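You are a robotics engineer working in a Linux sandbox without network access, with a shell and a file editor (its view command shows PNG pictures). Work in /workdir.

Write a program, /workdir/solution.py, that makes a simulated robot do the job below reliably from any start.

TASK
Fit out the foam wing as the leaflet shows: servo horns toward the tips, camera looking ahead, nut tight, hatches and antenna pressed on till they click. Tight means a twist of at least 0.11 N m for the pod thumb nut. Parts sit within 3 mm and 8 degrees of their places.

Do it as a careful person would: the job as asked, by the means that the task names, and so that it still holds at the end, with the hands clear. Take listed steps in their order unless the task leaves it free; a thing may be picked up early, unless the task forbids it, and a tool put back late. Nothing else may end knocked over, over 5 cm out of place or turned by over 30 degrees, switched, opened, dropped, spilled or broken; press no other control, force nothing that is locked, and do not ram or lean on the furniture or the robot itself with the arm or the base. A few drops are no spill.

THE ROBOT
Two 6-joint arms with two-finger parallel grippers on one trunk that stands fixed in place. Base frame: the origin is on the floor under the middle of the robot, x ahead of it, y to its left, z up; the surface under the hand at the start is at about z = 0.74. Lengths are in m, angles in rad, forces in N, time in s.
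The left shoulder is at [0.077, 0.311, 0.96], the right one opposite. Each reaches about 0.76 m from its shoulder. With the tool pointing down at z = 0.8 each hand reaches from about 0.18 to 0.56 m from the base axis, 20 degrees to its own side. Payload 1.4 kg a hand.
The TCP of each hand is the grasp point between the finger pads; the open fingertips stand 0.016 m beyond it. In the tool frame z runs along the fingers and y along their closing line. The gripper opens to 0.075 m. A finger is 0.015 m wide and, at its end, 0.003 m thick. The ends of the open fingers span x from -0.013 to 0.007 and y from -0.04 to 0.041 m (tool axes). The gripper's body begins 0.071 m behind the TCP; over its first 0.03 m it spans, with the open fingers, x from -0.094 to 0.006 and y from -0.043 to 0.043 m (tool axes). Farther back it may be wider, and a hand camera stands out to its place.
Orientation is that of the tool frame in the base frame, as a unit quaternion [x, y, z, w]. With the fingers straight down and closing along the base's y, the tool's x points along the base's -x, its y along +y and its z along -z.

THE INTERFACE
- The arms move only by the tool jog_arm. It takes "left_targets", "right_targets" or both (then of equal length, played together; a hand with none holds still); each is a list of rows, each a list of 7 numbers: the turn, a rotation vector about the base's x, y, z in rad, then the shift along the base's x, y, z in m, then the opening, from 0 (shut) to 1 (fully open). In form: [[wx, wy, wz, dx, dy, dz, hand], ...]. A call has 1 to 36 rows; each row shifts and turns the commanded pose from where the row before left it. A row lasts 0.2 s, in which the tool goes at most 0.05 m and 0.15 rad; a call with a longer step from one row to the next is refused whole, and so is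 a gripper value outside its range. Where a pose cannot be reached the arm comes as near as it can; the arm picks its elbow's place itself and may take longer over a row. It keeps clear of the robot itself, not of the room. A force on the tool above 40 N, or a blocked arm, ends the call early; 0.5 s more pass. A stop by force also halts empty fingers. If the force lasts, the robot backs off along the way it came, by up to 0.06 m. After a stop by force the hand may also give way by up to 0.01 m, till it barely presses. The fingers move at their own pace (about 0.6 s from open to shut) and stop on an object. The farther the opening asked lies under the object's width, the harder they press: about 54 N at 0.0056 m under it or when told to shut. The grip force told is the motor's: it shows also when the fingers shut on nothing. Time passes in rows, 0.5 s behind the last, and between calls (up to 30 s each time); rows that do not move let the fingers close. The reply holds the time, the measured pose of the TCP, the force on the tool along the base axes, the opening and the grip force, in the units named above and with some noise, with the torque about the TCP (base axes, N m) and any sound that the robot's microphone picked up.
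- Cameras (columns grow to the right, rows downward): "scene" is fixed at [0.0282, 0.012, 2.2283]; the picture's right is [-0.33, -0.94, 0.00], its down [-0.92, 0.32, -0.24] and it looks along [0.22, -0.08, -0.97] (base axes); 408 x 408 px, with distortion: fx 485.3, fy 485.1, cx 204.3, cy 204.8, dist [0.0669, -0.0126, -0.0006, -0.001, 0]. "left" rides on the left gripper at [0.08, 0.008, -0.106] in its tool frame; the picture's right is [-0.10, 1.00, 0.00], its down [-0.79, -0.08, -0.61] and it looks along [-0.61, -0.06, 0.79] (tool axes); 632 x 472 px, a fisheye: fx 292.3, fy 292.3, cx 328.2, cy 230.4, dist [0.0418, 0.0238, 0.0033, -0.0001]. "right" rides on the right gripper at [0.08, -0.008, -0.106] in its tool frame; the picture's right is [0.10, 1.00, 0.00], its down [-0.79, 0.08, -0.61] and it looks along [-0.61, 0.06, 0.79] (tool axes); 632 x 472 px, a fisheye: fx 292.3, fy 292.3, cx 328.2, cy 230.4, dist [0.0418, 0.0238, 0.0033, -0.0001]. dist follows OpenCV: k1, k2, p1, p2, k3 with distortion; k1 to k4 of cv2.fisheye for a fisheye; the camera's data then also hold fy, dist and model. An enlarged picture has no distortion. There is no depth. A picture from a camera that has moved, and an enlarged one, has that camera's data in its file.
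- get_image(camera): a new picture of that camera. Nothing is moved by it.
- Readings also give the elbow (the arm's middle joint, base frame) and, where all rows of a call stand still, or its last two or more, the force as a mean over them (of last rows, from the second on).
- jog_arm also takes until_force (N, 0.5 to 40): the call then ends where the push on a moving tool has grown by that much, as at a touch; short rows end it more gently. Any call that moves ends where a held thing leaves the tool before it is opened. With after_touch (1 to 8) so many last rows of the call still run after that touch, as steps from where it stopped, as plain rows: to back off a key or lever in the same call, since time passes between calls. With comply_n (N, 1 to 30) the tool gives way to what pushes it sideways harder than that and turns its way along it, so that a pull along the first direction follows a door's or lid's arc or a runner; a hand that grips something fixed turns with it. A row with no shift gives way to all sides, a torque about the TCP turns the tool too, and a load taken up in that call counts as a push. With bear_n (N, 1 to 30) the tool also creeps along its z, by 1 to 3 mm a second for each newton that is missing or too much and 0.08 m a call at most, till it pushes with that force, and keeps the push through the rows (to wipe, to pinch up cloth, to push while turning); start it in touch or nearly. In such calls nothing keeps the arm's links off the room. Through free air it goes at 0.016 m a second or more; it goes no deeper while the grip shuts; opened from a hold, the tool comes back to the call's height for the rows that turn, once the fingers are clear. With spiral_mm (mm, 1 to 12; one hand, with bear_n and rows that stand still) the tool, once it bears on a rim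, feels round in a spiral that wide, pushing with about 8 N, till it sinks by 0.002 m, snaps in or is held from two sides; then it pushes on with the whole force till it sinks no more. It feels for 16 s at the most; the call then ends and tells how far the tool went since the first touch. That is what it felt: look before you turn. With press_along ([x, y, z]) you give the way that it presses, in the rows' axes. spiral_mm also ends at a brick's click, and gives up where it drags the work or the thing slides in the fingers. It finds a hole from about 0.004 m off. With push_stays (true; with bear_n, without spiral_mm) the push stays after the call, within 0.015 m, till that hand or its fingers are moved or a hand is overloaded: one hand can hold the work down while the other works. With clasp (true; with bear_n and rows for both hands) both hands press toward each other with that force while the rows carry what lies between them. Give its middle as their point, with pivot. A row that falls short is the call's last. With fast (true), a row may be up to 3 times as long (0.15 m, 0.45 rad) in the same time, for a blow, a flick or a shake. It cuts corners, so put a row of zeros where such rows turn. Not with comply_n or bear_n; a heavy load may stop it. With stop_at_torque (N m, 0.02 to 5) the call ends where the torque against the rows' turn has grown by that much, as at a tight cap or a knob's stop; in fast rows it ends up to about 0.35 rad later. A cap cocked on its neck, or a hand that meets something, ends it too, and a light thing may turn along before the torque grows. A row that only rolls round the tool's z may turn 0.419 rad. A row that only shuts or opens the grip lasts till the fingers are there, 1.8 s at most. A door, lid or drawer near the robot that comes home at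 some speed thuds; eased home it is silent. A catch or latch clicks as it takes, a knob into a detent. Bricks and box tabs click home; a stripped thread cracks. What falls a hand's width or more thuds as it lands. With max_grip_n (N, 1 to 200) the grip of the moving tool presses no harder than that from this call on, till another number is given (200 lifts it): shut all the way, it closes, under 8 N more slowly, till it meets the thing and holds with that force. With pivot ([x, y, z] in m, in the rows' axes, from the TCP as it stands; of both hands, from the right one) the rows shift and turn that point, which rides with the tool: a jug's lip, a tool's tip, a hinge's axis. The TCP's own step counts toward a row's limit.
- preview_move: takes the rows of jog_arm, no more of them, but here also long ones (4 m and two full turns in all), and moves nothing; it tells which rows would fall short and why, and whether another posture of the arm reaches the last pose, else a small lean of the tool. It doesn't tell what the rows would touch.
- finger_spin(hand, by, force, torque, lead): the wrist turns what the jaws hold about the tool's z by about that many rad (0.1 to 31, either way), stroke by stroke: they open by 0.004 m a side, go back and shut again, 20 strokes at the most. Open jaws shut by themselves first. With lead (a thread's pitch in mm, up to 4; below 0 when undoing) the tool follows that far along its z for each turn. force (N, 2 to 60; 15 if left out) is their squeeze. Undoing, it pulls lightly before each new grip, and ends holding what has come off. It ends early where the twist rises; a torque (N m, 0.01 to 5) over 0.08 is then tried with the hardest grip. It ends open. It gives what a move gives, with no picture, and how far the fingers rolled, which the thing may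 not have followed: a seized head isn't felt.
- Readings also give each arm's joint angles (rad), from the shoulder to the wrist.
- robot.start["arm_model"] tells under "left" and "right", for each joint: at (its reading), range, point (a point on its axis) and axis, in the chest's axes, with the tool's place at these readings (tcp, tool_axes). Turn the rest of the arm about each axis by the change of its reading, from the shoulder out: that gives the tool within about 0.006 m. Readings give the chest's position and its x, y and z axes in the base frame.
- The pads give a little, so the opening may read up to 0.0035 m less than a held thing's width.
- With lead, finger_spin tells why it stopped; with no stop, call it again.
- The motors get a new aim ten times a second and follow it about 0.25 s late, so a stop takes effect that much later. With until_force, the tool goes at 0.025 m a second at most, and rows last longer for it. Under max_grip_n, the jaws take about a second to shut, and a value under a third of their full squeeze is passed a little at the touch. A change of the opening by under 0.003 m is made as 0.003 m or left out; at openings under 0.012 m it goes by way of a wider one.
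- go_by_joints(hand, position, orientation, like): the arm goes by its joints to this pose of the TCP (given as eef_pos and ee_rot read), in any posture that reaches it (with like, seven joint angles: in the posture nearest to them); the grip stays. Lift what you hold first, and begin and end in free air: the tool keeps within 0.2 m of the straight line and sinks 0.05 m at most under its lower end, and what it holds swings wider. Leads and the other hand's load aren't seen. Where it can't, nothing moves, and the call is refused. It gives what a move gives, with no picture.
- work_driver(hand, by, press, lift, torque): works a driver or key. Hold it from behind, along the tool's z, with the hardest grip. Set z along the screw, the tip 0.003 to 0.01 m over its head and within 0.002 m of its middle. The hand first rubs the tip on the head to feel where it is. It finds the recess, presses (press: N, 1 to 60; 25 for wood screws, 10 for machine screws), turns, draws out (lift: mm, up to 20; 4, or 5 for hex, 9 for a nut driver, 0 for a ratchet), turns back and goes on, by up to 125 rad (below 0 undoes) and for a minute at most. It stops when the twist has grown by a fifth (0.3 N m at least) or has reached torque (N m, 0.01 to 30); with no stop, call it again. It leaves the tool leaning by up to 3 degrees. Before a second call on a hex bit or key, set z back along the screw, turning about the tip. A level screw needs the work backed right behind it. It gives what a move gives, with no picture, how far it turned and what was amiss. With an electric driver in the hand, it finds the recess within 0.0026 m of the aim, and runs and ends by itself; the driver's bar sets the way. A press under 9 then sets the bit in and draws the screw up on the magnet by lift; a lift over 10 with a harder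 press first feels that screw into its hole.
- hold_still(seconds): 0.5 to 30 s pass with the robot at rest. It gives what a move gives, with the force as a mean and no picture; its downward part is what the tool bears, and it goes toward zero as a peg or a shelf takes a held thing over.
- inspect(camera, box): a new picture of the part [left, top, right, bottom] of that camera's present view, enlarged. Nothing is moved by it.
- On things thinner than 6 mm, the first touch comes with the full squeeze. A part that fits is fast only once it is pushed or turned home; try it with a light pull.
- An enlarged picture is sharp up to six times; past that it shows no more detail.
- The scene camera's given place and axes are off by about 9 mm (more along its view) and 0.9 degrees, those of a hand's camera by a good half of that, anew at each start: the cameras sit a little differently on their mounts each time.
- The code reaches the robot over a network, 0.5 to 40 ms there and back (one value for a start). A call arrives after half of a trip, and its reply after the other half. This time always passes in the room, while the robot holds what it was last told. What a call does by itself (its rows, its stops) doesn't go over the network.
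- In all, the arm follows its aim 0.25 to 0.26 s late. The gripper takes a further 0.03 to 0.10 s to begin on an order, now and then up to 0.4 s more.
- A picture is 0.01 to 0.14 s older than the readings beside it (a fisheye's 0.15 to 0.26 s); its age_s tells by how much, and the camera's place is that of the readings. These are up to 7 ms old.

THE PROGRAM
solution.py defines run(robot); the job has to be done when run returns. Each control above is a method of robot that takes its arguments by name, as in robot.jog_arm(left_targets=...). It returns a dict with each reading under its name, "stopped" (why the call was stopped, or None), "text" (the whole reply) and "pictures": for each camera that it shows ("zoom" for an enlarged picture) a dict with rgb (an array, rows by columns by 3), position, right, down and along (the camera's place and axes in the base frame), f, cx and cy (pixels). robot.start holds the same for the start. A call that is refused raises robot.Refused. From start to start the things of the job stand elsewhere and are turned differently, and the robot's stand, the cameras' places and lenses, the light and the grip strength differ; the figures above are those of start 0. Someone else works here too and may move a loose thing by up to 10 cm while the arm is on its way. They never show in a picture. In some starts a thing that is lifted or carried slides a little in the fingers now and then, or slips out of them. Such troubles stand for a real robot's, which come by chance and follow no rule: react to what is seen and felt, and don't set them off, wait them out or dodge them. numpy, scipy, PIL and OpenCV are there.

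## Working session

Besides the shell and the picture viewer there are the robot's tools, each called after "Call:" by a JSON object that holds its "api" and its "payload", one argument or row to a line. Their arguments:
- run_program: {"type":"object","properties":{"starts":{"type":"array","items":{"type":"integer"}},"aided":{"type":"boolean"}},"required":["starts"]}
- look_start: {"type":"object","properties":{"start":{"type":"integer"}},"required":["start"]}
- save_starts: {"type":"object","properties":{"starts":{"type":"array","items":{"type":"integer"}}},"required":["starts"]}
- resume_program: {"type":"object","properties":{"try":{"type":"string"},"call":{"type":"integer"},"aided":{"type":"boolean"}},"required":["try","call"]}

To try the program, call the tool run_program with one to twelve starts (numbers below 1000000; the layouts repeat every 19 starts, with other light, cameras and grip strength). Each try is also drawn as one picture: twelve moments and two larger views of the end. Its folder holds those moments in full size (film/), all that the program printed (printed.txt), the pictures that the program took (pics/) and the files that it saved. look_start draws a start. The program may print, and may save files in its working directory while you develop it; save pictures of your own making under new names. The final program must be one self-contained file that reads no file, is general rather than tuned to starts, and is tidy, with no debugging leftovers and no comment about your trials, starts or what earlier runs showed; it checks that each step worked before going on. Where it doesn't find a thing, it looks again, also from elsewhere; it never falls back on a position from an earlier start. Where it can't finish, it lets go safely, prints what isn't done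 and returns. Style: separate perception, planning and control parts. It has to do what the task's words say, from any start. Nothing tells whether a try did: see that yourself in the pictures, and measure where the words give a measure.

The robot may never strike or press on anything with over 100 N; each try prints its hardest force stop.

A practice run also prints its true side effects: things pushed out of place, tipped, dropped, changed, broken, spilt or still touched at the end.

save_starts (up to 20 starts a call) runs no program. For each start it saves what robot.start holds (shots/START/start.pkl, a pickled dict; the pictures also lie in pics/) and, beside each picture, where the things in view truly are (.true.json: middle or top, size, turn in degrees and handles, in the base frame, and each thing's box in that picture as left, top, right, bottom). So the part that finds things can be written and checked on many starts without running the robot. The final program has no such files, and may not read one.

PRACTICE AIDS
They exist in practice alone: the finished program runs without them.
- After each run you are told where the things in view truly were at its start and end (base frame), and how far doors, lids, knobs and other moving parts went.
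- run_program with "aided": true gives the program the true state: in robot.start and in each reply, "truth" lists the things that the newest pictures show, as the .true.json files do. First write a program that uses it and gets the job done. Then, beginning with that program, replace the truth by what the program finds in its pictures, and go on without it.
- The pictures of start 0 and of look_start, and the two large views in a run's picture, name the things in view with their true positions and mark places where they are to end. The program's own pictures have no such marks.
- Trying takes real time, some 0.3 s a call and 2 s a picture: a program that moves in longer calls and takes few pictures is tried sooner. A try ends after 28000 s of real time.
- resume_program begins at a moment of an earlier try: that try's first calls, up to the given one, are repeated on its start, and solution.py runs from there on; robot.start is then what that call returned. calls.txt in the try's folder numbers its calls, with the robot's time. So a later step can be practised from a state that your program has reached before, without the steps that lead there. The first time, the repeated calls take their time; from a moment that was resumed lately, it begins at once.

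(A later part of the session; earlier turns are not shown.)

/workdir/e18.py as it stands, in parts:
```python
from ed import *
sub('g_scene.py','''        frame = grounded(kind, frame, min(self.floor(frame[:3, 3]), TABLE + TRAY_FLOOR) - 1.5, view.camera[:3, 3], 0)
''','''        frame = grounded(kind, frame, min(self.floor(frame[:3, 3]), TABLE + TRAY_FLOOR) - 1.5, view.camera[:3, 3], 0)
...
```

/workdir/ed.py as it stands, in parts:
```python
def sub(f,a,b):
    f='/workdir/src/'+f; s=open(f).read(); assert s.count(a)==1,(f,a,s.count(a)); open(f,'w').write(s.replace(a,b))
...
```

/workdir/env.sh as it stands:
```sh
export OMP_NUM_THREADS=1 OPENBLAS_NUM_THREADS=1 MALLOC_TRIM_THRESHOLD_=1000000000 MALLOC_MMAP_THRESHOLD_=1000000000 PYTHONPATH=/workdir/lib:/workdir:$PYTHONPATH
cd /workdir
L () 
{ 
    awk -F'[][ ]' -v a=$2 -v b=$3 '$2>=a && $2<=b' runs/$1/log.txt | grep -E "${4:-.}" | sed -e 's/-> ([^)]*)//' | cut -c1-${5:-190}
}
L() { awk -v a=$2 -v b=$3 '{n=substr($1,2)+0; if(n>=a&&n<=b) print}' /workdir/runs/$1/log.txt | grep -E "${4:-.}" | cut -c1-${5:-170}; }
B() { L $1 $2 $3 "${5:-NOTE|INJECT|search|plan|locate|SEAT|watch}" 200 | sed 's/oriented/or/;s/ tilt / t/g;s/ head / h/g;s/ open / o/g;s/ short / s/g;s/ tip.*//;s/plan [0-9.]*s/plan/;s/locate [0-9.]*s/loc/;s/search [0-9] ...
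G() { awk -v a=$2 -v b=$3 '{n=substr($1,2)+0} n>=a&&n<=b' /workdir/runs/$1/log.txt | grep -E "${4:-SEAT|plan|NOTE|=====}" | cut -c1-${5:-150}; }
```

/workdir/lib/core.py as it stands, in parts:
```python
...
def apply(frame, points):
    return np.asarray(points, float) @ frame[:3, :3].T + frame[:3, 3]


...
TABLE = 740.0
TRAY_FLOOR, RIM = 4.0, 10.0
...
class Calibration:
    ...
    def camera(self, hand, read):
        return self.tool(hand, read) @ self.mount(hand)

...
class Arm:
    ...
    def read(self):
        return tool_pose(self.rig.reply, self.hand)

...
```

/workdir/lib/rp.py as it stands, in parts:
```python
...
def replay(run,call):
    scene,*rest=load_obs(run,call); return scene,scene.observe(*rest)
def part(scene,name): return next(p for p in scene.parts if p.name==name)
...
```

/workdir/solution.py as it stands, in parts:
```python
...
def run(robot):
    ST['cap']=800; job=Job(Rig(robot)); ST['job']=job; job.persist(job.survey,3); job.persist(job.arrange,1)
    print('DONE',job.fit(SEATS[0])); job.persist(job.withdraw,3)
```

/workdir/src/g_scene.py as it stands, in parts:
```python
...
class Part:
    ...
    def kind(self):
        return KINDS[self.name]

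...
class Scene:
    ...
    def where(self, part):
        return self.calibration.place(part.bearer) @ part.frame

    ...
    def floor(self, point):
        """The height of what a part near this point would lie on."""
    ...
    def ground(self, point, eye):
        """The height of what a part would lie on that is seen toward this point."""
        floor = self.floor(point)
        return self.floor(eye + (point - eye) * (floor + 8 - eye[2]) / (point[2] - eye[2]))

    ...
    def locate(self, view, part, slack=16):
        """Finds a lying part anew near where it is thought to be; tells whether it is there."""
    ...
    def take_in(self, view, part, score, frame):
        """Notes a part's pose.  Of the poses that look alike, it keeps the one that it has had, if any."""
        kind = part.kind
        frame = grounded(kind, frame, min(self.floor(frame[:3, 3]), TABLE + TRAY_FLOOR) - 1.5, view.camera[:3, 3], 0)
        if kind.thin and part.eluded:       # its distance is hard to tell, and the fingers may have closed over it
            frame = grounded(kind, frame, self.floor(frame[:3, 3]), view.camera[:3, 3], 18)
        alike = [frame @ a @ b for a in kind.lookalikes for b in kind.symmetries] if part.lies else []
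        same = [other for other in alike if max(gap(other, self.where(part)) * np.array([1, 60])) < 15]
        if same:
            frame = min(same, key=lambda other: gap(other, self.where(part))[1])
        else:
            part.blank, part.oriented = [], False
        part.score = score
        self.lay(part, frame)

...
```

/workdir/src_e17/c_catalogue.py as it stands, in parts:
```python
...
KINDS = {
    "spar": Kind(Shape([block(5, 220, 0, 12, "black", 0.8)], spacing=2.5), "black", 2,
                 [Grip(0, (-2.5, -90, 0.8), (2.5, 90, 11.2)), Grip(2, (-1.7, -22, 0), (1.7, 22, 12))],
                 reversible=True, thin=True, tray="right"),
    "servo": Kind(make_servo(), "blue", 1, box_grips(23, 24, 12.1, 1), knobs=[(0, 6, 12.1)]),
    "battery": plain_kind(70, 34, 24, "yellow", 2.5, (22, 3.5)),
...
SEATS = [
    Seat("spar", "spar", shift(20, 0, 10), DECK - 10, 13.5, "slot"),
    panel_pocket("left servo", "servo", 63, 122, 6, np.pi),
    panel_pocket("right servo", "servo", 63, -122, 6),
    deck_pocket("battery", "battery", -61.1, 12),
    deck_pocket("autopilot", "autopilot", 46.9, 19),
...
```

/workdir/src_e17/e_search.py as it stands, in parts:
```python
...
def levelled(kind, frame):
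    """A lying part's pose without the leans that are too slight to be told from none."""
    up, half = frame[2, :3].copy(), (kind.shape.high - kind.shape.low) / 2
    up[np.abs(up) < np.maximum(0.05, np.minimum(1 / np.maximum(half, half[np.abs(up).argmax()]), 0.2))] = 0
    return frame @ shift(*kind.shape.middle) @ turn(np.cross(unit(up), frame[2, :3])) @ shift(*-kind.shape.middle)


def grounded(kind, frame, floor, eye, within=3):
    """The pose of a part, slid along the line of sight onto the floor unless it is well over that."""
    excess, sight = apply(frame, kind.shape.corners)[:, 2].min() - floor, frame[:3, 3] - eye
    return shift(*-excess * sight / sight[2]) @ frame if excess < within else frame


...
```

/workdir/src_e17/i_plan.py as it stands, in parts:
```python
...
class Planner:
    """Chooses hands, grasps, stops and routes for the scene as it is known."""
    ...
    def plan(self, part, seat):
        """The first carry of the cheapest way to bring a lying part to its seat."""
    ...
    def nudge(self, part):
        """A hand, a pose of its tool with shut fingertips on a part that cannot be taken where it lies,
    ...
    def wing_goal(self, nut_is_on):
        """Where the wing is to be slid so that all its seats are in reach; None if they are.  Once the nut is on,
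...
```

```bash
cd /workdir; source env.sh; grep -n "^def levelled" -A12 src/*.py | cut -c1-170; grep -n "^def resting_doubt" -A10 src/*.py | cut -c1-170;  grep -n "^def identify" -A34 src/*.py | cut -c1-170; grep -n "def still_fits" -A22 src/i_plan.py | cut -c1-170; grep -n "def carry" -A42 src/k_job.py | cut -c1-170; grep -n '"spar"' src/b*.py src/c*.py | cut -c1-220
```

```text
src/e_search.py:239:def levelled(kind, frame):
src/e_search.py-240-    """A lying part's pose without the leans that are too slight to be told from none."""
src/e_search.py-241-    up, half = frame[2, :3].copy(), (kind.shape.high - kind.shape.low) / 2
src/e_search.py-242-    up[np.abs(up) < np.maximum(0.05, np.minimum(1 / np.maximum(half, half[np.abs(up).argmax()]), 0.2))] = 0
src/e_search.py-243-    return frame @ shift(*kind.shape.middle) @ turn(np.cross(unit(up), frame[2, :3])) @ shift(*-kind.shape.middle)
src/e_search.py-244-
src/e_search.py-245-
src/e_search.py-246-def grounded(kind, frame, floor, eye, within=3):
src/e_search.py-247-    """The pose of a part, slid along the line of sight onto the floor unless it is well over that."""
src/e_search.py-248-    excess, sight = apply(frame, kind.shape.corners)[:, 2].min() - floor, frame[:3, 3] - eye
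src/e_search.py-249-    return shift(*-excess * sight / sight[2]) @ frame if excess < within else frame
src/e_search.py-250-
src/e_search.py-251-
src/e_search.py:233:def resting_doubt(kind, frame, slide, spin, lift, lean):
src/e_search.py-234-    """The covariance of a lying part's pose: in mm and degrees along the table, then off it."""
src/e_search.py-235-    carry = adjoint(inv(frame) @ shift(*apply(frame, kind.centre)) @ turn(Z, math.atan2(frame[1, 1], frame[0, 1])))
src/e_search.py-236-    return carry @ spread((slide, slide, lift), (min(lean, 1) if kind.rodlike else lean, lean, spin)) @ carry.T
src/e_search.py-237-
src/e_search.py-238-
src/e_search.py-239-def levelled(kind, frame):
src/e_search.py-240-    """A lying part's pose without the leans that are too slight to be told from none."""
src/e_search.py-241-    up, half = frame[2, :3].copy(), (kind.shape.high - kind.shape.low) / 2
src/e_search.py-242-    up[np.abs(up) < np.maximum(0.05, np.minimum(1 / np.maximum(half, half[np.abs(up).argmax()]), 0.2))] = 0
src/e_search.py-243-    return frame @ shift(*kind.shape.middle) @ turn(np.cross(unit(up), frame[2, :3])) @ shift(*-kind.shape.middle)
src/e_search.py:267:def identify(view, kind, point, floor, slack, thorough=False):
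src/e_search.py-268-    """The likeliest pose of a part near a line of sight, as settle_on_edges gives it."""
src/e_search.py-269-    best = (0.0, None)
src/e_search.py-270-    for down in kind.rests:
src/e_search.py-271-        for colour, frame in poses_near(view, kind, point, floor, down, slack)[:2]:
src/e_search.py-272-            edge_on = kind.thin and kind.turns == 1 and abs(unit(view.camera[:3, 3] - point) @ frame[:3, 1]) < 0.2
src/e_search.py-273-            if colour > 0.25 and not edge_on:
src/e_search.py-274-                score, frame = settle_on_edges(view, kind, frame)
src/e_search.py-275-                best = max(best, (score * (1 if down[2] < -0.99 else 0.88), frame), key=lambda entry: entry[0])
src/e_search.py-276-        if best[0] > (0.85 if thorough else SURE):
src/e_search.py-277-            break
src/e_search.py-278-    return best
src/e_search.py-279-
src/e_search.py-280-
src/e_search.py-281-def lettering_contrast(view, kind, frame):
src/e_search.py-282-    """How strongly print shows where a part in this pose has its lettering, or None if that is out of sight."""
src/e_search.py-283-    a, b = kind.lettering
src/e_search.py-284-    x, y = np.meshgrid(np.arange(-a, a, 0.4), np.arange(-b, b, 0.4))
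src/e_search.py-285-    points = apply(frame, np.stack([x, y, np.full_like(x, kind.shape.high[2])], -1))
src/e_search.py-286-    colours, shown = view.colours(points)
src/e_search.py-287-    if unit(view.camera[:3, 3] - points.mean((0, 1))) @ frame[:3, 2] < 0.3 or shown.mean() < 0.7:
src/e_search.py-288-        return None
src/e_search.py-289-    brightness = np.log(colours + 10)
src/e_search.py-290-    detail = np.abs(brightness - cv2.GaussianBlur(brightness, (0, 0), 4)).max(-1)
src/e_search.py-291-    return float(np.percentile(detail[shown], 75))
src/e_search.py-292-
src/e_search.py-293-
src/e_search.py-294-def rolled_by(kind, frame, angle):
src/e_search.py-295-    return frame @ shift(*kind.shape.middle) @ turn(Y, angle) @ shift(*-kind.shape.middle)
src/e_search.py-296-
src/e_search.py-297-
src/e_search.py-298-def rolled_by_lettering(view, kind, frame):
src/e_search.py-299-    """A part's pose, rolled about its length if its lettering shows elsewhere; None if that does not show."""
src/e_search.py-300-    a, b = kind.lettering
src/e_search.py-301-    x, y = np.meshgrid(np.arange(-a, a + 0.1, 0.5), np.arange(-b, b, 0.4))
358:    def still_fits(self, part, hold):
359-        """A planned hold, moved to where the part has now been seen; None if the fingers have no room there."""
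360-        frame = self.scene.where(part)
361-        frame = frame @ nearest_symmetry(part.kind, frame, hold.frame)
362-        moved = replace(hold, frame=frame)
363-        sweep = raised(moved.tool, RAISES, way_out(moved.tool))
364-        room = self.obstacles(part).room_for_arm(self.calibration.kinematics[hold.hand], sweep, hold.opening, 4).min()
365-        distance, angle = gap(frame, hold.frame)
366-        reached = self.calibration.margin(hold.hand, moved.tool) > LEAST_MARGIN / 2
367-        return moved if distance < 15 and angle < 12 * DEG and reached and room > hold.least_room - 0.8 else None
368-
369-    def leaving(self, part, width, frame, obstacles, seat=None):
370-        """The (cost, hold) with which a part, as it is now held, can be left in a pose."""
371-        family = Grasps(inv(part.frame)[None], np.zeros(1), width)
372-        costs, holds = Site(self, part.bearer, part.kind, [family], frame, obstacles, False, seat, -0.5).rate(0)
373-        return costs[0], holds[0]
374-
375-    def corner_for(self, hold, seat, corner):
376-        """The corner of a seat to dip into: the given one, unless the arm cannot lean that way."""
377-        def margin(corner):
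378-            step = np.r_[2 * corner, seat.rim - hold.short, way_in(seat, corner)[0]]
379-            tool = leaned(hold.frame[:3, 3], self.scene.wing, step) @ hold.tool
380-            return min(self.calibration.margin(hold.hand, tool), 0.1)
652:    def carry(self, seat):
653-        """Takes the part for a seat one carry further."""
654-        part, carry = self.choose(seat)
655-        part.askew = False
656-        if not carry.take:
657-            return self.nudge(part)
658-        with self.trying(carry.take):
659-            if not (hold := self.approach(part, carry.take)):
660-                return None
661-            self.take(part, hold)
662-        if part.obscure:
663-            part.obscure, part.oriented, part.lost_at = False, False, None
664-            return self.set_down(part)
665-        if not carry.leave:
666-            with self.trying(carry.take):
667-                return self.insert(part, self.hand_over(part, seat))
668-        with self.trying(carry.leave):
669-            return self.insert(part, carry.seat) if carry.seat else self.set_down(part, carry.leave.frame)
670-
671-    def advance(self, seat):
672-        """Takes the work on a seat one step further; tells whether the seat is finished."""
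673-        for part in self.candidates(seat):
674-            if not part.lies and not (part.missed and any(other.lies for other in self.candidates(seat))):
675-                self.find(part, seat)
676-        part = self.scene.occupant(seat)
677-        if part is None or part.askew:
678-            self.slide("wing", self.planner.wing_goal(NUT_SEAT in self.done))
679-            self.carry(seat)
680-            part = self.scene.occupant(seat)
681-        if part is None or part.askew:
682-            return False
683-        return bool({"nut": self.tighten, "spar": self.sink_spar}.get(part.name, self.secure)(part, seat))
684-
685-    def recover(self):
686-        """Frees both hands and lifts them clear."""
687-        for arm in self.arms.values():
688-            if not self.scene.load(arm.hand) and arm.opening < arm.width - 1.5:
689-                arm.set_opening(arm.width + 8)
690-        for arm in self.arms.values():
691-            if self.planner.hemmed_in(arm.hand, arm.tool, arm.width):
692-                arm.rise(50)
693-        for hand in HANDS:
694-            if (part := self.scene.load(hand)) and (socket := self.planner.socket_for(part, self.arms[hand].grip_width)):
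src/c_catalogue.py:283:    "spar": Kind(Shape([block(5, 220, 0, 12, "black", 0.8)], spacing=2.5), "black", 2,
src/c_catalogue.py:321:                  [("spar", shift(8, 67.9, TRAY_FLOOR) @ turn(Z, np.pi / 2))]),
src/c_catalogue.py:356:    Seat("spar", "spar", shift(20, 0, 10), DECK - 10, 13.5, "slot"),
```

```bash
cd /workdir; source env.sh; cat > e19.py <<'E'
from ed import *
sub('g_scene.py','''        frame = grounded(kind, frame, min(self.floor(frame[:3, 3]), TABLE + TRAY_FLOOR) - 1.5, view.camera[:3, 3], 0)
        if kind.thin and part.eluded:       # its distance is hard to tell, and the fingers may have closed over it
            frame = grounded(kind, frame, self.floor(frame[:3, 3]), view.camera[:3, 3], 18)
''','''        eye, floor = view.camera[:3, 3], self.floor(frame[:3, 3])
        frame = grounded(kind, frame, min(floor, TABLE + TRAY_FLOOR) - 1.5, eye, 0)
        if part.name == "spar" and part.eluded and floor <= TABLE + TRAY_FLOOR:     # with its shadow, it seems nearer than it is
            frame = levelled(kind, frame, 0.3)
            frame = grounded(kind, frame, self.ground(frame[:3, 3], eye), eye, 25)
''')
sub('e_search.py','def levelled(kind, frame):','def levelled(kind, frame, slight=0.05):')
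sub('e_search.py','np.maximum(0.05, np.minimum(1 /','np.maximum(slight, np.minimum(1 /')
E
python3 e19.py; python3 build.py; cat > t53.py <<'E'
from rp import *
import time
for run,calls in (('045_245',(45,58,67,74,87)),('045_244',(62,74,80,90,115)),('045_246',(46,49))):
  for c in calls:
    sc,view=replay(run,c); p=part(sc,'spar'); ok=sc.locate(view,p); a=np.round(apply(sc.where(p),p.kind.centre),1); ok=sc.locate(view,p)
    print(run,c,ok,p.eluded,round(p.score,2),a,np.round(apply(sc.where(p),p.kind.centre),1),np.round(sc.where(p)[:3,1],2),flush=True)
E
timeout 200 python3 t53.py; sed -i "s/ST\['cap'\]=800/ST['cap']=600/" solution.py
```

```text
045_245 45 True 1 0.72 [ 414.1 -427.1  746.5] [ 419.8 -427.4  746.5] [ 1.   -0.02 -0.  ]
045_245 58 True 2 0.7 [ 398.1 -427.6  746.5] [ 397.1 -427.5  746.5] [-1.    0.02  0.  ]
045_245 67 True 3 0.62 [ 416.2 -427.5  746.5] [ 443.8 -428.8  746.5] [ 1.   -0.02 -0.  ]
045_245 74 True 3 0.73 [ 394.1 -426.7  746.5] [ 398.  -426.9  746.5] [ 1.   -0.02 -0.  ]
045_245 87 True 4 0.72 [ 398.4 -427.5  746.5] [ 397.5 -427.3  746.5] [-1.    0.02  0.  ]
045_244 62 True 1 0.59 [ 426.8 -343.4  742.5] [ 440.  -343.9  742.5] [ 1.   -0.01 -0.  ]
045_244 74 False 2 0.53 [ 383.6 -364.   774.5] [ 383.6 -364.   774.5] [ 1.   -0.03 -0.  ]
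045_244 80 True 2 0.68 [ 413.  -357.2  742.5] [ 413.2 -357.3  742.5] [ 1.   -0.03 -0.  ]
045_244 90 True 3 0.58 [ 399.4 -356.4  742.5] [ 390.9 -358.   768.1] [ 1.   -0.03 -0.  ]
045_244 115 True 4 0.5 [ 440.  -359.5  742.5] [ 445.7 -359.4  742.5] [-1.    0.03  0.  ]
045_246 46 True 1 0.71 [ 340.9 -223.8  746.5] [ 343.1 -223.6  746.5] [-1.    0.01 -0.  ]
045_246 49 True 1 0.73 [ 340.1 -224.1  746.5] [ 340.  -224.1  746.5] [-1.    0.01  0.  ]
```

Call:
{"api": "run_program", "payload": {
  "starts": [245,246,247,248],
  "aided": true
}}

```text
start 245: the program ran to its end; ended at 301 s after 180 calls; force stops 0; side effects: none; picture: runs/046_start245/film.png
truly, at the start (base frame, m): foam wing middle [0.353, -0.169, 0.758], turned -89.0 degrees; carbon spar middle [0.385, -0.444, 0.75], turned -2.0 degrees; wing battery middle [0.256, 0.22, 0.756], turned -90.0 degrees; radio receiver middle [0.236, 0.16, 0.751], turned -90.0 degrees; autopilot module middle [0.336, 0.22, 0.752], turned -90.0 degrees; motor driver middle [0.284, 0.171, 0.751], turned 110.0 degrees; wing camera middle [0.38, 0.166, 0.757], turned 41.0 degrees; satellite receiver middle [0.336, 0.158, 0.752], turned -90.0 degrees; video transmitter middle [0.394, 0.22, 0.755], turned -90.0 degrees; servo middle [0.24, 0.106, 0.756], turned -90.0 degrees; servo middle [0.296, 0.106, 0.756], turned -90.0 degrees; wing fin middle [0.371, 0.108, 0.783], turned -90.0 degrees; wing fin middle [0.453, 0.108, 0.783], turned -90.0 degrees; motor pod middle [0.448, 0.19, 0.759], turned -90.0 degrees; nose hatch middle [0.314, -0.502, 0.753], turned -92.0 degrees; tail hatch middle [0.482, -0.561, 0.752], turned -77.0 degrees
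truly, at the end (base frame, m): foam wing middle [0.353, -0.169, 0.758], turned -89.0 degrees; carbon spar middle [0.371, -0.155, 0.762], turned -90.0 degrees; wing battery middle [0.256, 0.22, 0.756], turned -90.0 degrees; radio receiver middle [0.236, 0.16, 0.751], turned -90.0 degrees; autopilot module middle [0.336, 0.22, 0.752], turned -90.0 degrees; motor driver middle [0.284, 0.171, 0.751], turned 110.0 degrees; wing camera middle [0.38, 0.166, 0.757], turned 41.0 degrees; satellite receiver middle [0.336, 0.158, 0.752], turned -90.0 degrees; video transmitter middle [0.394, 0.22, 0.755], turned -90.0 degrees; servo middle [0.24, 0.106, 0.756], turned -90.0 degrees; servo middle [0.296, 0.106, 0.756], turned -90.0 degrees; wing fin middle [0.371, 0.108, 0.783], turned -90.0 degrees; wing fin middle [0.453, 0.108, 0.783], turned -90.0 degrees; motor pod middle [0.448, 0.19, 0.759], turned -90.0 degrees; nose hatch middle [0.313, -0.501, 0.753], turned -91.0 degrees; tail hatch middle [0.482, -0.559, 0.752], turned -76.0 degrees
CRASH )
                                                                ~~^^^^^^^^^^^^^^^^^^
  File "/workdir/lib/devrun.py", line 21, in _
    if time.time()-T0>ST.get('cap',3600): raise SystemError('time cap')
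                                          ^^^^^^^^^^^^^^^^^^^^^^^^^^^^^
SystemError: time cap

start 246: the program ran to its end; ended at 311 s after 154 calls; force stops 0; side effects: none; picture: runs/046_start246/film.png
truly, at the start (base frame, m): foam wing middle [0.336, 0.031, 0.758], turned -92.0 degrees; carbon spar middle [0.333, -0.239, 0.75], turned -1.0 degrees; wing battery middle [0.267, 0.445, 0.756], turned -97.0 degrees; radio receiver middle [0.24, 0.388, 0.751], turned -97.0 degrees; autopilot module middle [0.336, 0.436, 0.752], turned -13.0 degrees; motor driver middle [0.284, 0.382, 0.751], turned -97.0 degrees; wing camera middle [0.397, 0.367, 0.757], turned -97.0 degrees; satellite receiver middle [0.339, 0.374, 0.752], turned -97.0 degrees; video transmitter middle [0.404, 0.428, 0.755], turned -97.0 degrees; servo middle [0.225, 0.334, 0.756], turned -104.0 degrees; servo middle [0.294, 0.327, 0.756], turned -97.0 degrees; wing fin middle [0.368, 0.32, 0.783], turned -97.0 degrees; wing fin middle [0.45, 0.31, 0.783], turned -97.0 degrees; motor pod middle [0.454, 0.392, 0.759], turned -97.0 degrees; nose hatch middle [0.262, -0.297, 0.753], turned -91.0 degrees; tail hatch middle [0.39, -0.3, 0.752], turned -91.0 degrees
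truly, at the end (base frame, m): foam wing middle [0.336, 0.031, 0.758], turned -92.0 degrees; carbon spar middle [0.335, -0.225, 0.746], turned -1.0 degrees; wing battery middle [0.267, 0.445, 0.756], turned -97.0 degrees; radio receiver middle [0.24, 0.388, 0.751], turned -97.0 degrees; autopilot module middle [0.336, 0.436, 0.752], turned -13.0 degrees; motor driver middle [0.284, 0.382, 0.751], turned -97.0 degrees; wing camera middle [0.397, 0.367, 0.757], turned -97.0 degrees; satellite receiver middle [0.339, 0.374, 0.752], turned -97.0 degrees; video transmitter middle [0.404, 0.428, 0.755], turned -97.0 degrees; servo middle [0.225, 0.334, 0.756], turned -104.0 degrees; servo middle [0.294, 0.327, 0.756], turned -97.0 degrees; wing fin middle [0.368, 0.32, 0.783], turned -97.0 degrees; wing fin middle [0.45, 0.31, 0.783], turned -97.0 degrees; motor pod middle [0.454, 0.392, 0.759], turned -97.0 degrees; nose hatch middle [0.262, -0.297, 0.753], turned -91.0 degrees; tail hatch middle [0.39, -0.299, 0.752], turned -91.0 degrees
CRASH )
                                                                ~~^^^^^^^^^^^^^^^^^^
  File "/workdir/lib/devrun.py", line 21, in _
    if time.time()-T0>ST.get('cap',3600): raise SystemError('time cap')
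                                          ^^^^^^^^^^^^^^^^^^^^^^^^^^^^^
SystemError: time cap

start 247: the program ran to its end; ended at 94 s after 66 calls; force stops 0; side effects: none; picture: runs/046_start247/film.png
truly, at the start (base frame, m): foam wing middle [0.391, -0.112, 0.758], turned -89.0 degrees; carbon spar middle [0.407, -0.394, 0.75], turned -2.0 degrees; wing battery middle [0.314, 0.284, 0.756], turned -93.0 degrees; radio receiver middle [0.283, 0.213, 0.751], turned 99.0 degrees; autopilot module middle [0.394, 0.28, 0.752], turned -93.0 degrees; motor driver middle [0.335, 0.223, 0.751], turned -93.0 degrees; wing camera middle [0.449, 0.215, 0.757], turned -93.0 degrees; satellite receiver middle [0.391, 0.218, 0.752], turned -93.0 degrees; video transmitter middle [0.452, 0.277, 0.755], turned -93.0 degrees; servo middle [0.293, 0.171, 0.756], turned -93.0 degrees; servo middle [0.349, 0.168, 0.756], turned -93.0 degrees; wing fin middle [0.424, 0.167, 0.783], turned -93.0 degrees; wing fin middle [0.505, 0.162, 0.783], turned -93.0 degrees; motor pod middle [0.505, 0.244, 0.759], turned -93.0 degrees; nose hatch middle [0.335, -0.452, 0.753], turned -92.0 degrees; tail hatch middle [0.462, -0.457, 0.752], turned -92.0 degrees
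truly, at the end (base frame, m): foam wing middle [0.39, -0.109, 0.758], turned -89.0 degrees; carbon spar middle [0.407, -0.108, 0.756], turned 91.0 degrees; wing battery middle [0.314, 0.284, 0.756], turned -93.0 degrees; autopilot module middle [0.394, 0.28, 0.752], turned -93.0 degrees; motor driver middle [0.335, 0.223, 0.751], turned -93.0 degrees; wing camera middle [0.449, 0.215, 0.757], turned -93.0 degrees; satellite receiver middle [0.391, 0.218, 0.752], turned -93.0 degrees; video transmitter middle [0.452, 0.277, 0.755], turned -93.0 degrees; servo middle [0.349, 0.168, 0.756], turned -93.0 degrees; wing fin middle [0.424, 0.167, 0.783], turned -93.0 degrees; wing fin middle [0.505, 0.162, 0.783], turned -93.0 degrees; motor pod middle [0.505, 0.244, 0.759], turned -93.0 degrees; nose hatch middle [0.335, -0.452, 0.753], turned -92.0 degrees; tail hatch middle [0.462, -0.457, 0.752], turned -92.0 degrees; pod thumb nut middle [0.246, -0.572, 0.746], turned -174.0 degrees; stubby antenna middle [0.531, -0.5, 0.752], turned -170.0 degrees
DONE True

start 248: the program ran to its end; ended at 296 s after 137 calls; force stops 0; side effects: none; picture: runs/046_start248/film.png
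truly, at the start (base frame, m): foam wing middle [0.381, -0.07, 0.758], turned -89.0 degrees; carbon spar middle [0.389, -0.355, 0.75], turned -3.0 degrees; wing battery middle [0.305, 0.315, 0.756], turned -88.0 degrees; radio receiver middle [0.287, 0.254, 0.751], turned -88.0 degrees; autopilot module middle [0.385, 0.319, 0.752], turned -88.0 degrees; motor driver middle [0.331, 0.256, 0.751], turned -88.0 degrees; wing camera middle [0.431, 0.266, 0.757], turned -174.0 degrees; satellite receiver middle [0.387, 0.257, 0.752], turned -88.0 degrees; video transmitter middle [0.442, 0.321, 0.755], turned -88.0 degrees; servo middle [0.293, 0.201, 0.756], turned -88.0 degrees; servo middle [0.349, 0.203, 0.756], turned -88.0 degrees; wing fin middle [0.424, 0.208, 0.783], turned -88.0 degrees; wing fin middle [0.506, 0.212, 0.783], turned -88.0 degrees; motor pod middle [0.498, 0.293, 0.759], turned -88.0 degrees; nose hatch middle [0.38, -0.42, 0.753], turned 83.0 degrees; tail hatch middle [0.489, -0.462, 0.752], turned -18.0 degrees
truly, at the end (base frame, m): foam wing middle [0.381, -0.07, 0.758], turned -89.0 degrees; carbon spar middle [0.392, -0.34, 0.746], turned -3.0 degrees; wing battery middle [0.305, 0.315, 0.756], turned -88.0 degrees; radio receiver middle [0.287, 0.254, 0.751], turned -88.0 degrees; autopilot module middle [0.385, 0.319, 0.752], turned -88.0 degrees; motor driver middle [0.331, 0.256, 0.751], turned -88.0 degrees; wing camera middle [0.431, 0.266, 0.757], turned -174.0 degrees; satellite receiver middle [0.387, 0.257, 0.752], turned -88.0 degrees; video transmitter middle [0.442, 0.321, 0.755], turned -88.0 degrees; servo middle [0.293, 0.201, 0.756], turned -88.0 degrees; servo middle [0.349, 0.203, 0.756], turned -88.0 degrees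; wing fin middle [0.424, 0.208, 0.783], turned -88.0 degrees; wing fin middle [0.506, 0.212, 0.783], turned -88.0 degrees; motor pod middle [0.498, 0.293, 0.759], turned -88.0 degrees; nose hatch middle [0.38, -0.42, 0.753], turned 83.0 degrees; tail hatch middle [0.489, -0.462, 0.752], turned -18.0 degrees
CRASH )
                                                                ~~^^^^^^^^^^^^^^^^^^
  File "/workdir/lib/devrun.py", line 21, in _
    if time.time()-T0>ST.get('cap',3600): raise SystemError('time cap')
                                          ^^^^^^^^^^^^^^^^^^^^^^^^^^^^^
SystemError: time cap
```

```bash
cd /workdir; source env.sh; echo == 245; G 046_start245 26 400 'INJECT|NOTE|plan|locate|search' 140 | head -36; echo == 248; L 046_start248 30 84 | grep -v "look . wing" | cut -c1-130 | head -70
```

```text
== 245
[31 58s] INJECT drop
[35 64s] NOTE injected
[38 66s] search 1s spar:0.63*
[38 66s] plan 7.3s spar table inf
[41 80s] locate 1.0s spar True 0.72 (-10.1 -3.0 -4.3 | 1.3 0.0 -3.8) up 0.00 oriented True
[51 92s] search 2s spar:0.71*
[51 92s] plan 4.3s spar table 16.5 right tilt 0 head -2 open 14 short 0.0 > HANDOVER tip (3.1 1.0 6.0) w 12.0
[54 100s] locate 0.7s spar True 0.67 (0.7 -0.3 0.1 | 0.2 0.0 0.0) up -0.00 oriented True
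[58 105s] NOTE the fingers did not get around the spar
[60 108s] plan 4.5s spar table 18.4 right tilt 45 head -2 open 21 short 0.0 > HANDOVER tip (1.5 -8.0 6.0) w 12.0
[63 114s] locate 0.7s spar True 0.55 (-17.7 32.5 13.4 | 178.7 -10.5 0.1) up -0.00 oriented True
[63 114s] plan 4.0s spar table 13.0 right tilt 8 head -1 open 21 short 0.0 > HANDOVER tip (-8.4 1.2 6.0) w 12.0
[66 122s] locate 0.7s spar True 0.57 (-0.1 -0.9 -0.8 | 0.5 -0.1 -1.3) up 0.00 oriented True
[70 127s] NOTE the fingers did not close on the spar
[71 129s] plan 4.1s spar table 14.6 right tilt 40 head -1 open 21 short 0.0 > HANDOVER tip (-4.2 8.0 6.0) w 12.0
[74 134s] locate 0.8s spar True 0.48 (13.4 -35.0 3.1 | -1.7 0.1 -5.3) up -0.00 oriented True
[74 134s] plan 4.1s spar table 16.5 right tilt 30 head 0 open 14 short 0.0 > HANDOVER tip (-1.1 -16.8 6.0) w 12.0
[77 141s] locate 0.7s spar False 0.48 (0.0 0.0 0.0 | 0.0 0.0 0.0) up -0.00 oriented True
[80 146s] locate 1.2s spar True 0.43 (0.1 1.2 -0.9 | 2.1 -0.0 -0.0) up 0.00 oriented True
[95 164s] NOTE the spar slipped out of the fingers
[98 166s] search 5s spar:0.50*
[101 174s] locate 1.3s spar True 0.62 (11.4 11.8 0.8 | 0.1 -0.0 -0.0) up 0.00 oriented True
[101 174s] plan 7.1s spar table 15.8 right tilt 0 head -3 open 14 short 0.0 > HANDOVER tip (1.6 1.0 6.0) w 12.0
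[104 186s] locate 1.2s spar True 0.59 (-14.7 3.5 1.6 | -1.2 -0.1 -8.3) up 0.00 oriented True
[104 186s] plan 8.6s spar table 13.4 right tilt 7 head -2 open 21 short 0.0 > HANDOVER tip (-3.5 -0.1 6.0) w 12.0
[107 196s] locate 1.2s spar True 0.59 (-2.2 -11.3 0.2 | 0.6 0.1 2.2) up 0.00 oriented True
[111 202s] NOTE the fingers did not close on the spar
[112 203s] plan 6.8s spar table 11.7 right tilt 24 head -3 open 21 short 0.0 > HANDOVER tip (-4.1 -15.0 6.0) w 12.0
[115 210s] locate 0.8s spar True 0.60 (16.1 18.9 -1.9 | 0.0 0.0 6.1) up 0.00 oriented True
[115 210s] plan 5.0s spar table 17.2 right tilt 30 head -3 open 14 short 0.0 > HANDOVER tip (0.3 4.1 6.0) w 12.0
[118 218s] locate 0.7s spar True 0.51 (0.0 12.5 0.3 | 0.3 0.0 0.0) up 0.00 oriented True
== 248
[30 46s] R 7r (32.4 -13.5 27.7) -> (420.8 -332.8 850.6) F (1.9 0.1 0.1) w74.5    
[32 46s] search 2s spar:0.62*
[32 46s] plan 8.7s spar table 13.6 right tilt 0 head -2 open 21 short 0.0 > HANDOVER tip (13.6 6.4 6.0) w 12.0
[33 57s] R 2r (-37.2 -1.4 -4.3) -> (385.3 -334.7 843.7) F (0.9 0.5 -0.7) w20.6    
[35 57s] locate 1.5s spar True 0.64 (-0.2 -3.4 -1.5 | 0.1 0.0 -0.0) up -0.00 oriented True
[36 60s] R 3r (3.6 -1.6 -40.2) -> (387.2 -334.6 806.3) F (-0.4 0.5 0.3) w20.6    
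[37 61s] R 2r (-0.2 -1.3 -11.6) -> (386.2 -336.5 794.4) F (0.4 0.5 0.2) w20.6    
[38 62s] R 2r (0.8 0.6 -5.6) -> (387.8 -336.1 789.7) F (1.1 0.7 0.7) w20.6    
[39 63s] R 1r (-0.8 0.2 -0.9) -> (386.4 -335.6 788.8) F (-0.1 0.6 -0.5) w20.6    
[40 64s] R 1r (0.0 0.0 0.0) -> (386.8 -335.4 788.3) F (0.0 -0.1 0.5) w0.0    
[40 64s] NOTE the fingers did not close on the spar
[41 65s] R 4r (-0.0 0.0 50.3) -> (383.5 -334.3 834.0) F (0.4 -0.8 -0.9) w0.0    
[41 65s] plan 7.4s spar table 13.8 right tilt 45 head -2 open 21 short 0.0 > HANDOVER tip (-4.3 2.9 6.0) w 12.0
[42 72s] R 6r (-12.7 -1.2 11.4) -> (373.9 -336.7 846.0) F (1.6 -0.2 0.2) w21.0    
[44 72s] locate 1.3s spar True 0.53 (39.8 -46.0 3.5 | -0.3 -0.0 0.0) up -0.00 oriented True
[44 72s] plan 4.8s spar table inf
[45 88s] R 6r (64.7 -1.6 -49.4) -> (437.5 -337.1 801.5) F (-1.0 0.2 0.0) w0.0    
[47 88s] locate 0.9s spar True 0.66 (0.0 -2.0 -0.4 | 0.2 0.0 -0.0) up -0.00 oriented True
[48 91s] R 6r (3.5 0.5 -28.4) -> (441.3 -338.6 773.1) F (-0.5 -0.5 0.8) w0.0    
[49 92s] R 2r (-0.1 0.6 -5.1) -> (443.8 -338.0 769.3) F (0.2 -0.3 0.0) w0.0    
[50 93s] R 2r (-2.7 -0.0 -5.4) -> (441.7 -338.3 765.2) F (0.3 0.1 2.6) w0.0    
[51 94s] R 2r (-0.0 0.0 -9.0) -> (441.9 -338.5 764.6) F (0.3 0.2 5.3) w0.0    
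[52 95s] R 3r (-0.2 -10.1 -8.0) -> (441.5 -341.1 764.1) F (-0.3 1.3 9.0) w0.0    
[53 96s] R 4r (0.0 -0.0 50.2) -> (438.1 -345.4 791.7) F (-1.4 -0.2 0.7) w0.0    
[54 97s] R 2r (3.5 4.3 22.5) -> (441.5 -342.1 813.3) F (0.2 -0.3 -0.8) w0.0    
[55 98s] R 1r (0.0 0.0 0.0) -> (441.7 -342.9 815.6) F (-0.8 -0.1 -0.5) w74.9    
[56 99s] R 1r (-0.8 8.7 36.5) -> (440.9 -335.5 850.3) F (-0.7 -0.3 -1.0) w74.9    
[58 99s] search 3s spar:0.46*
[59 106s] R 13r (-16.5 19.7 -37.1) -> (422.1 -317.7 811.7) F (0.9 -0.1 0.0) w74.9    
[61 106s] locate 0.9s spar True 0.46 (0.0 0.4 0.7 | -0.4 -0.0 -0.0) up 0.00 oriented True
[61 106s] plan 3.7s spar table inf
[62 119s] R 13r (9.0 -20.6 -13.6) -> (435.5 -336.3 803.7) F (-1.0 -0.9 0.3) w0.0    
[64 119s] locate 0.1s spar True 0.74 (-30.4 -0.8 -2.1 | 0.4 -0.0 0.0) up 0.00 oriented True
[65 121s] R 1r (0.0 0.0 0.0) -> (434.4 -333.7 802.0) F (-0.4 0.1 0.9) w74.5    
[66 122s] R 2r (1.4 -16.8 50.1) -> (434.7 -350.3 849.6) F (0.6 -0.8 -1.5) w74.5    
[68 122s] search 3s spar:0.48*
[69 129s] R 13r (6.4 35.2 -36.2) -> (439.3 -318.4 812.6) F (2.0 -0.5 -1.0) w74.5    
[71 129s] locate 0.7s spar False 0.48 (0.0 0.0 0.0 | 0.0 0.0 0.0) up 0.00 oriented False
[72 137s] R 26r (-0.8 -45.8 37.5) -> (441.6 -362.0 851.3) F (-0.2 0.1 -0.9) w74.5    
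[74 137s] search 1s spar:0.66
[74 137s] plan 1.1s spar spar 4.7 right tilt 30 head -1 open 14 short 0.0 > right tilt 30 head 91 open 12 short 13.5 tip (0.0 -1.8
[75 143s] R 14r (-80.9 37.4 9.7) -> (360.5 -323.1 859.3) F (0.1 -0.3 0.1) w14.0    
[77 143s] locate 1.2s spar True 0.55 (-7.1 -25.1 -12.7 | -126.7 0.7 127.1) up -0.00 oriented True
[77 143s] plan 5.8s spar table 12.1 right tilt 0 head -2 open 21 short 0.0 > HANDOVER tip (13.6 -9.8 6.0) w 12.0
[78 152s] R 4r (54.6 -9.7 -32.6) -> (411.9 -334.9 830.4) F (-1.9 0.4 -0.5) w21.0    
[80 152s] locate 1.4s spar True 0.61 (-11.1 -0.7 1.9 | 0.4 0.0 0.0) up 0.00 oriented True
[81 156s] R 2r (-0.6 -1.5 -28.5) -> (412.7 -336.2 803.4) F (-0.3 -0.8 0.3) w21.0    
[82 156s] R 2r (-0.4 -1.0 -11.8) -> (413.6 -336.5 790.6) F (-0.3 0.1 0.3) w21.0    
[83 157s] R 2r (-1.4 -0.7 -5.0) -> (413.3 -337.4 786.6) F (0.6 -0.1 0.6) w21.0    
[84 158s] R 1r (-1.0 0.2 -1.0) -> (412.1 -337.8 785.7) F (0.5 0.0 0.0) w21.0    
```

```bash
cd /workdir; source env.sh; sed -n '128,160p' src/i_plan.py | cut -c1-150; sed -n '498,522p' src/i_plan.py | cut -c1-150
```

```text
class Site:
    """Rates the grasps with which a hand can take or leave a part in a given pose."""

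    def __init__(self, planner, hand, kind, families, frame, obstacles, taking, seat=None, least_room=LEAST_ROOM):
        self.planner, self.calibration, self.hand, self.kind, self.families = planner, planner.calibration, hand, kind, families
        self.frame, self.obstacles, self.taking, self.seat, self.least_room = frame, obstacles, taking, seat, least_room
        self.symmetries, self.rated = kind.symmetries if kind else [np.eye(4)], {}
        frames = frame @ np.array(self.symmetries)
        self.bounds = self.reach_cost(frames[:, None] @ np.array([family.tools[0] for family in families]), 0.1)
        self.bound = self.bounds.min(0)

    def reach_cost(self, tools, leniency=0.0):
        margin = self.calibration.margin(self.hand, raised(tools, RAISES[[0, -1]])).min(-1) + leniency
        tilt, skew_grip = np.arccos(np.clip(-tools[..., 2, 2], -1, 1)), np.abs(tools[..., 2, 1])
        cost = 0.8 * (tilt / (45 * DEG)) ** 2 + 40 * np.maximum(0.3 - margin, 0) ** 2 + 2 * skew_grip
        fits = (margin > (LEAST_MARGIN if self.taking or self.least_room > 0 else -0.03)) & (skew_grip < 0.6) & (tilt < 80 * DEG)
        if self.seat:
            lean = -np.sign(tools[..., 2, 0]) * tilt / DEG
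            fits &= (lean > self.seat.leans[0]) & (lean < self.seat.leans[1])
            cost += 3 * (self.seat is NUT_SEAT and self.hand == "left")       # the wing is kept in the right hand's reach
        return np.where(fits, cost, np.inf)

    def options(self, width, tool):
        """The (opening, offset of letting go, cost) to choose from."""
        if self.taking:
            return [(max(width + 2 * slack, 12), np.eye(4), 0) for slack in (4.5, 2.8, 1.2)[:2 + (self.least_room < 0)]]
        if self.seat:
            heights = np.linspace(0, self.seat.caught, 1 + math.ceil(self.seat.caught / 1.8))
            heights = np.r_[heights, self.seat.caught + np.array([1.5, 3])] if self.least_room < 0 else heights
            offsets = [(shift(0, 0, height), 0.5 * share + share ** 4) for height, share in zip(heights, heights / self.seat.caught)]
        elif self.kind.topples and self.frame[2, 2] > 0.9:
            offsets = [(np.eye(4), 0)]
    def nudge(self, part):
        """A hand, a pose of its tool with shut fingertips on a part that cannot be taken where it lies,
        and the shift by which it draws the part to a better place; or None."""
        frame, obstacles = self.scene.where(part), self.obstacles(part)
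        skin, shifts = apply(frame, part.kind.shape.skin), []
        for angle, length in itertools.product(np.arange(12) * 30 * DEG, (4, 20, 50, 90, 140)[not part.kind.thin:]):
            way = length * np.array([math.cos(angle), math.sin(angle), 0])
            rooms = obstacles.room(skin + 3 * Z + np.linspace(0, 1, 8)[:, None, None] * way, 0, 2)
            if rooms[1:].min() >= min(rooms[0], 1):
                sites = self.sites(part, shift(*way) @ frame, obstacles, True, least_room=GRAZING if part.kind.thin else LEAST_ROOM)
                shifts.append((min(site.least_with(np.zeros(len(site.families)), 6) for site in sites) + length / 150, way))
        tops = skin[:, :2] * 0.7 + 0.3 * apply(frame, part.kind.centre)[:2]
        depths = [part.kind.shape.entries(apply(inv(frame), (*top, TABLE + 150)), -frame[2:3, :3]).min() for top in tops]
        tops = np.c_[tops, TABLE + 150 - np.array(depths)][np.isfinite(depths)]
        turns, best = list(itertools.product(range(0, 61, 10), range(-105, 106, 15))), (np.inf, None)
        for cost, way in sorted(shifts, key=lambda pair: pair[0])[:4]:
            aside = np.abs((tops - apply(frame, part.kind.centre)) @ np.cross(Z, unit(way)))
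            point = tops[(tops @ (unit(way) - Z) - part.kind.thin * aside).argmax()]
            for hand in HANDS:
                tools = self.pointing(hand, point, turns)
                costs = sum(self.pose_costs(hand, shift(*share * way) @ tools, 0, 7) for share in (0, 0.5, 1))
                costs += np.array([tilt / 30 for tilt, _ in turns]) + 3 * cost
                best = min(best, (costs.min(), (hand, tools[costs.argmin()], way)), key=lambda pair: pair[0])
        return best[1]
```

```bash
cd /workdir; source env.sh; grep -n "^KINDS\|^[A-Z_]* = {" src/c_catalogue.py; cat > e20.py <<'E'
from ed import *
sub('i_plan.py','''            return [(max(width + 2 * slack, 12), np.eye(4), 0) for slack in (4.5, 2.8, 1.2)[:2 + (self.least_room < 0)]]
''','''            slacks = (4.5, 2.8, 1.2) if self.least_room < 0 and self.kind is KINDS["spar"] else (4.5, 2.8)
            return [(max(width + 2 * slack, 12), np.eye(4), 0) for slack in slacks]
''')
E
python3 e20.py; python3 build.py x; python3 unused.py; awk 'length>140' solution.py; python3 -m pyflakes solution.py 2>&1 | head; grep -n "open(\|pickle\|import \|truth\|imwrite\|TODO\|debug" solution.py | head -30; wc -l solution.py; cat > t54.py <<'E'
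from rp import *
import time
sc,view=replay('045_245',45); p=part(sc,'spar'); sc.locate(view,p); P=Planner(sc); print(P.plan(p,SEATS[0]).cost, P.nudge(p)[2])
sc,view=replay('045_245',19); p=part(sc,'spar'); sc.locate(view,p); P=Planner(sc); print(P.plan(p,SEATS[0]).cost, P.wing_goal(False), P.wing_goal(True))
for s in SEATS[1:6]:
    print(s.name,[round(P.plan(q,s).cost,1) for q in sc.parts if q.name==s.kind])
E
timeout 200 python3 t54.py; head -30 solution.py; tail -32 solution.py
```

```text
282:KINDS = {
316:TRAYS = {
140 0
python3.13: No module named pyflakes
6:import contextlib
7:import functools
8:import itertools
9:import math
10:import time
11:from dataclasses import dataclass, field, replace
13:import cv2
14:import numpy as np
15:from scipy.spatial import ConvexHull
16:from scipy.spatial.transform import Rotation, Slerp
3537 solution.py
inf [-0. -4.  0.]
2.412404461528025 None None
left servo [np.float64(5.4), np.float64(5.4)]
right servo [np.float64(2.5), np.float64(2.4)]
battery [np.float64(1.6)]
autopilot [np.float64(2.3)]
radio receiver [np.float64(1.3)]
"""Fits out the foam flying wing in the order of its leaflet.

Lengths are in mm and angles in rad; a pose is a 4 x 4 matrix.  The file has four parts:
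geometry and the catalogue of shapes, perception, planning, and control.
"""
import contextlib
import functools
import itertools
import math
import time
from dataclasses import dataclass, field, replace

import cv2
import numpy as np
from scipy.spatial import ConvexHull
from scipy.spatial.transform import Rotation, Slerp

cv2.setNumThreads(1)

# ======================================================================================
# Geometry
# ======================================================================================

X, Y, Z = np.eye(3)
DEG = np.pi / 180


def pose(position=(0, 0, 0), rotation=None):
    result = np.eye(4)
    result[:3, 3] = position
        self.done.append(seat)
        self.planner.shunned.clear()
        return finished

    def work(self):
        """Fits the seats in their order, and presses on again what has come unlatched; gives the seats that are not finished."""
        undone = list(SEATS)
        for seat in SEATS:
            if self.fit(seat):
                undone.remove(seat)
            elif self.scene.occupant(seat) is None:
                break
        latches = [seat for seat in SEATS if seat.clicks and seat not in undone]
        for part in self.scene.parts:
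            part.clicked = False
        for seat in latches:
            if self.rig.latched < len(latches):
                self.done.remove(seat)
                self.fit(seat)
        return undone + latches if self.rig.latched < len(latches) else undone


def run(robot):
    job, undone = Job(Rig(robot)), SEATS
    if job.persist(job.survey, 3):
        job.persist(job.arrange, 1)
        undone = job.work()
    if not job.persist(job.withdraw, 3):
        with contextlib.suppress(Trouble):
            job.abandon_loads()
            job.withdraw()
    print("Not done, or not sure: " + ", ".join(seat.name for seat in undone) if undone else "The wing is fitted out.")
```

```bash
cd /workdir; cp solution.py solution_047.py; cp -r src src_047; python3 -c "import ast;ast.parse(open('solution.py').read());print('ok')"; sed -n '26,28p' src/g_scene.py
```

```text
ok
    def kind(self):
        return KINDS[self.name]
```

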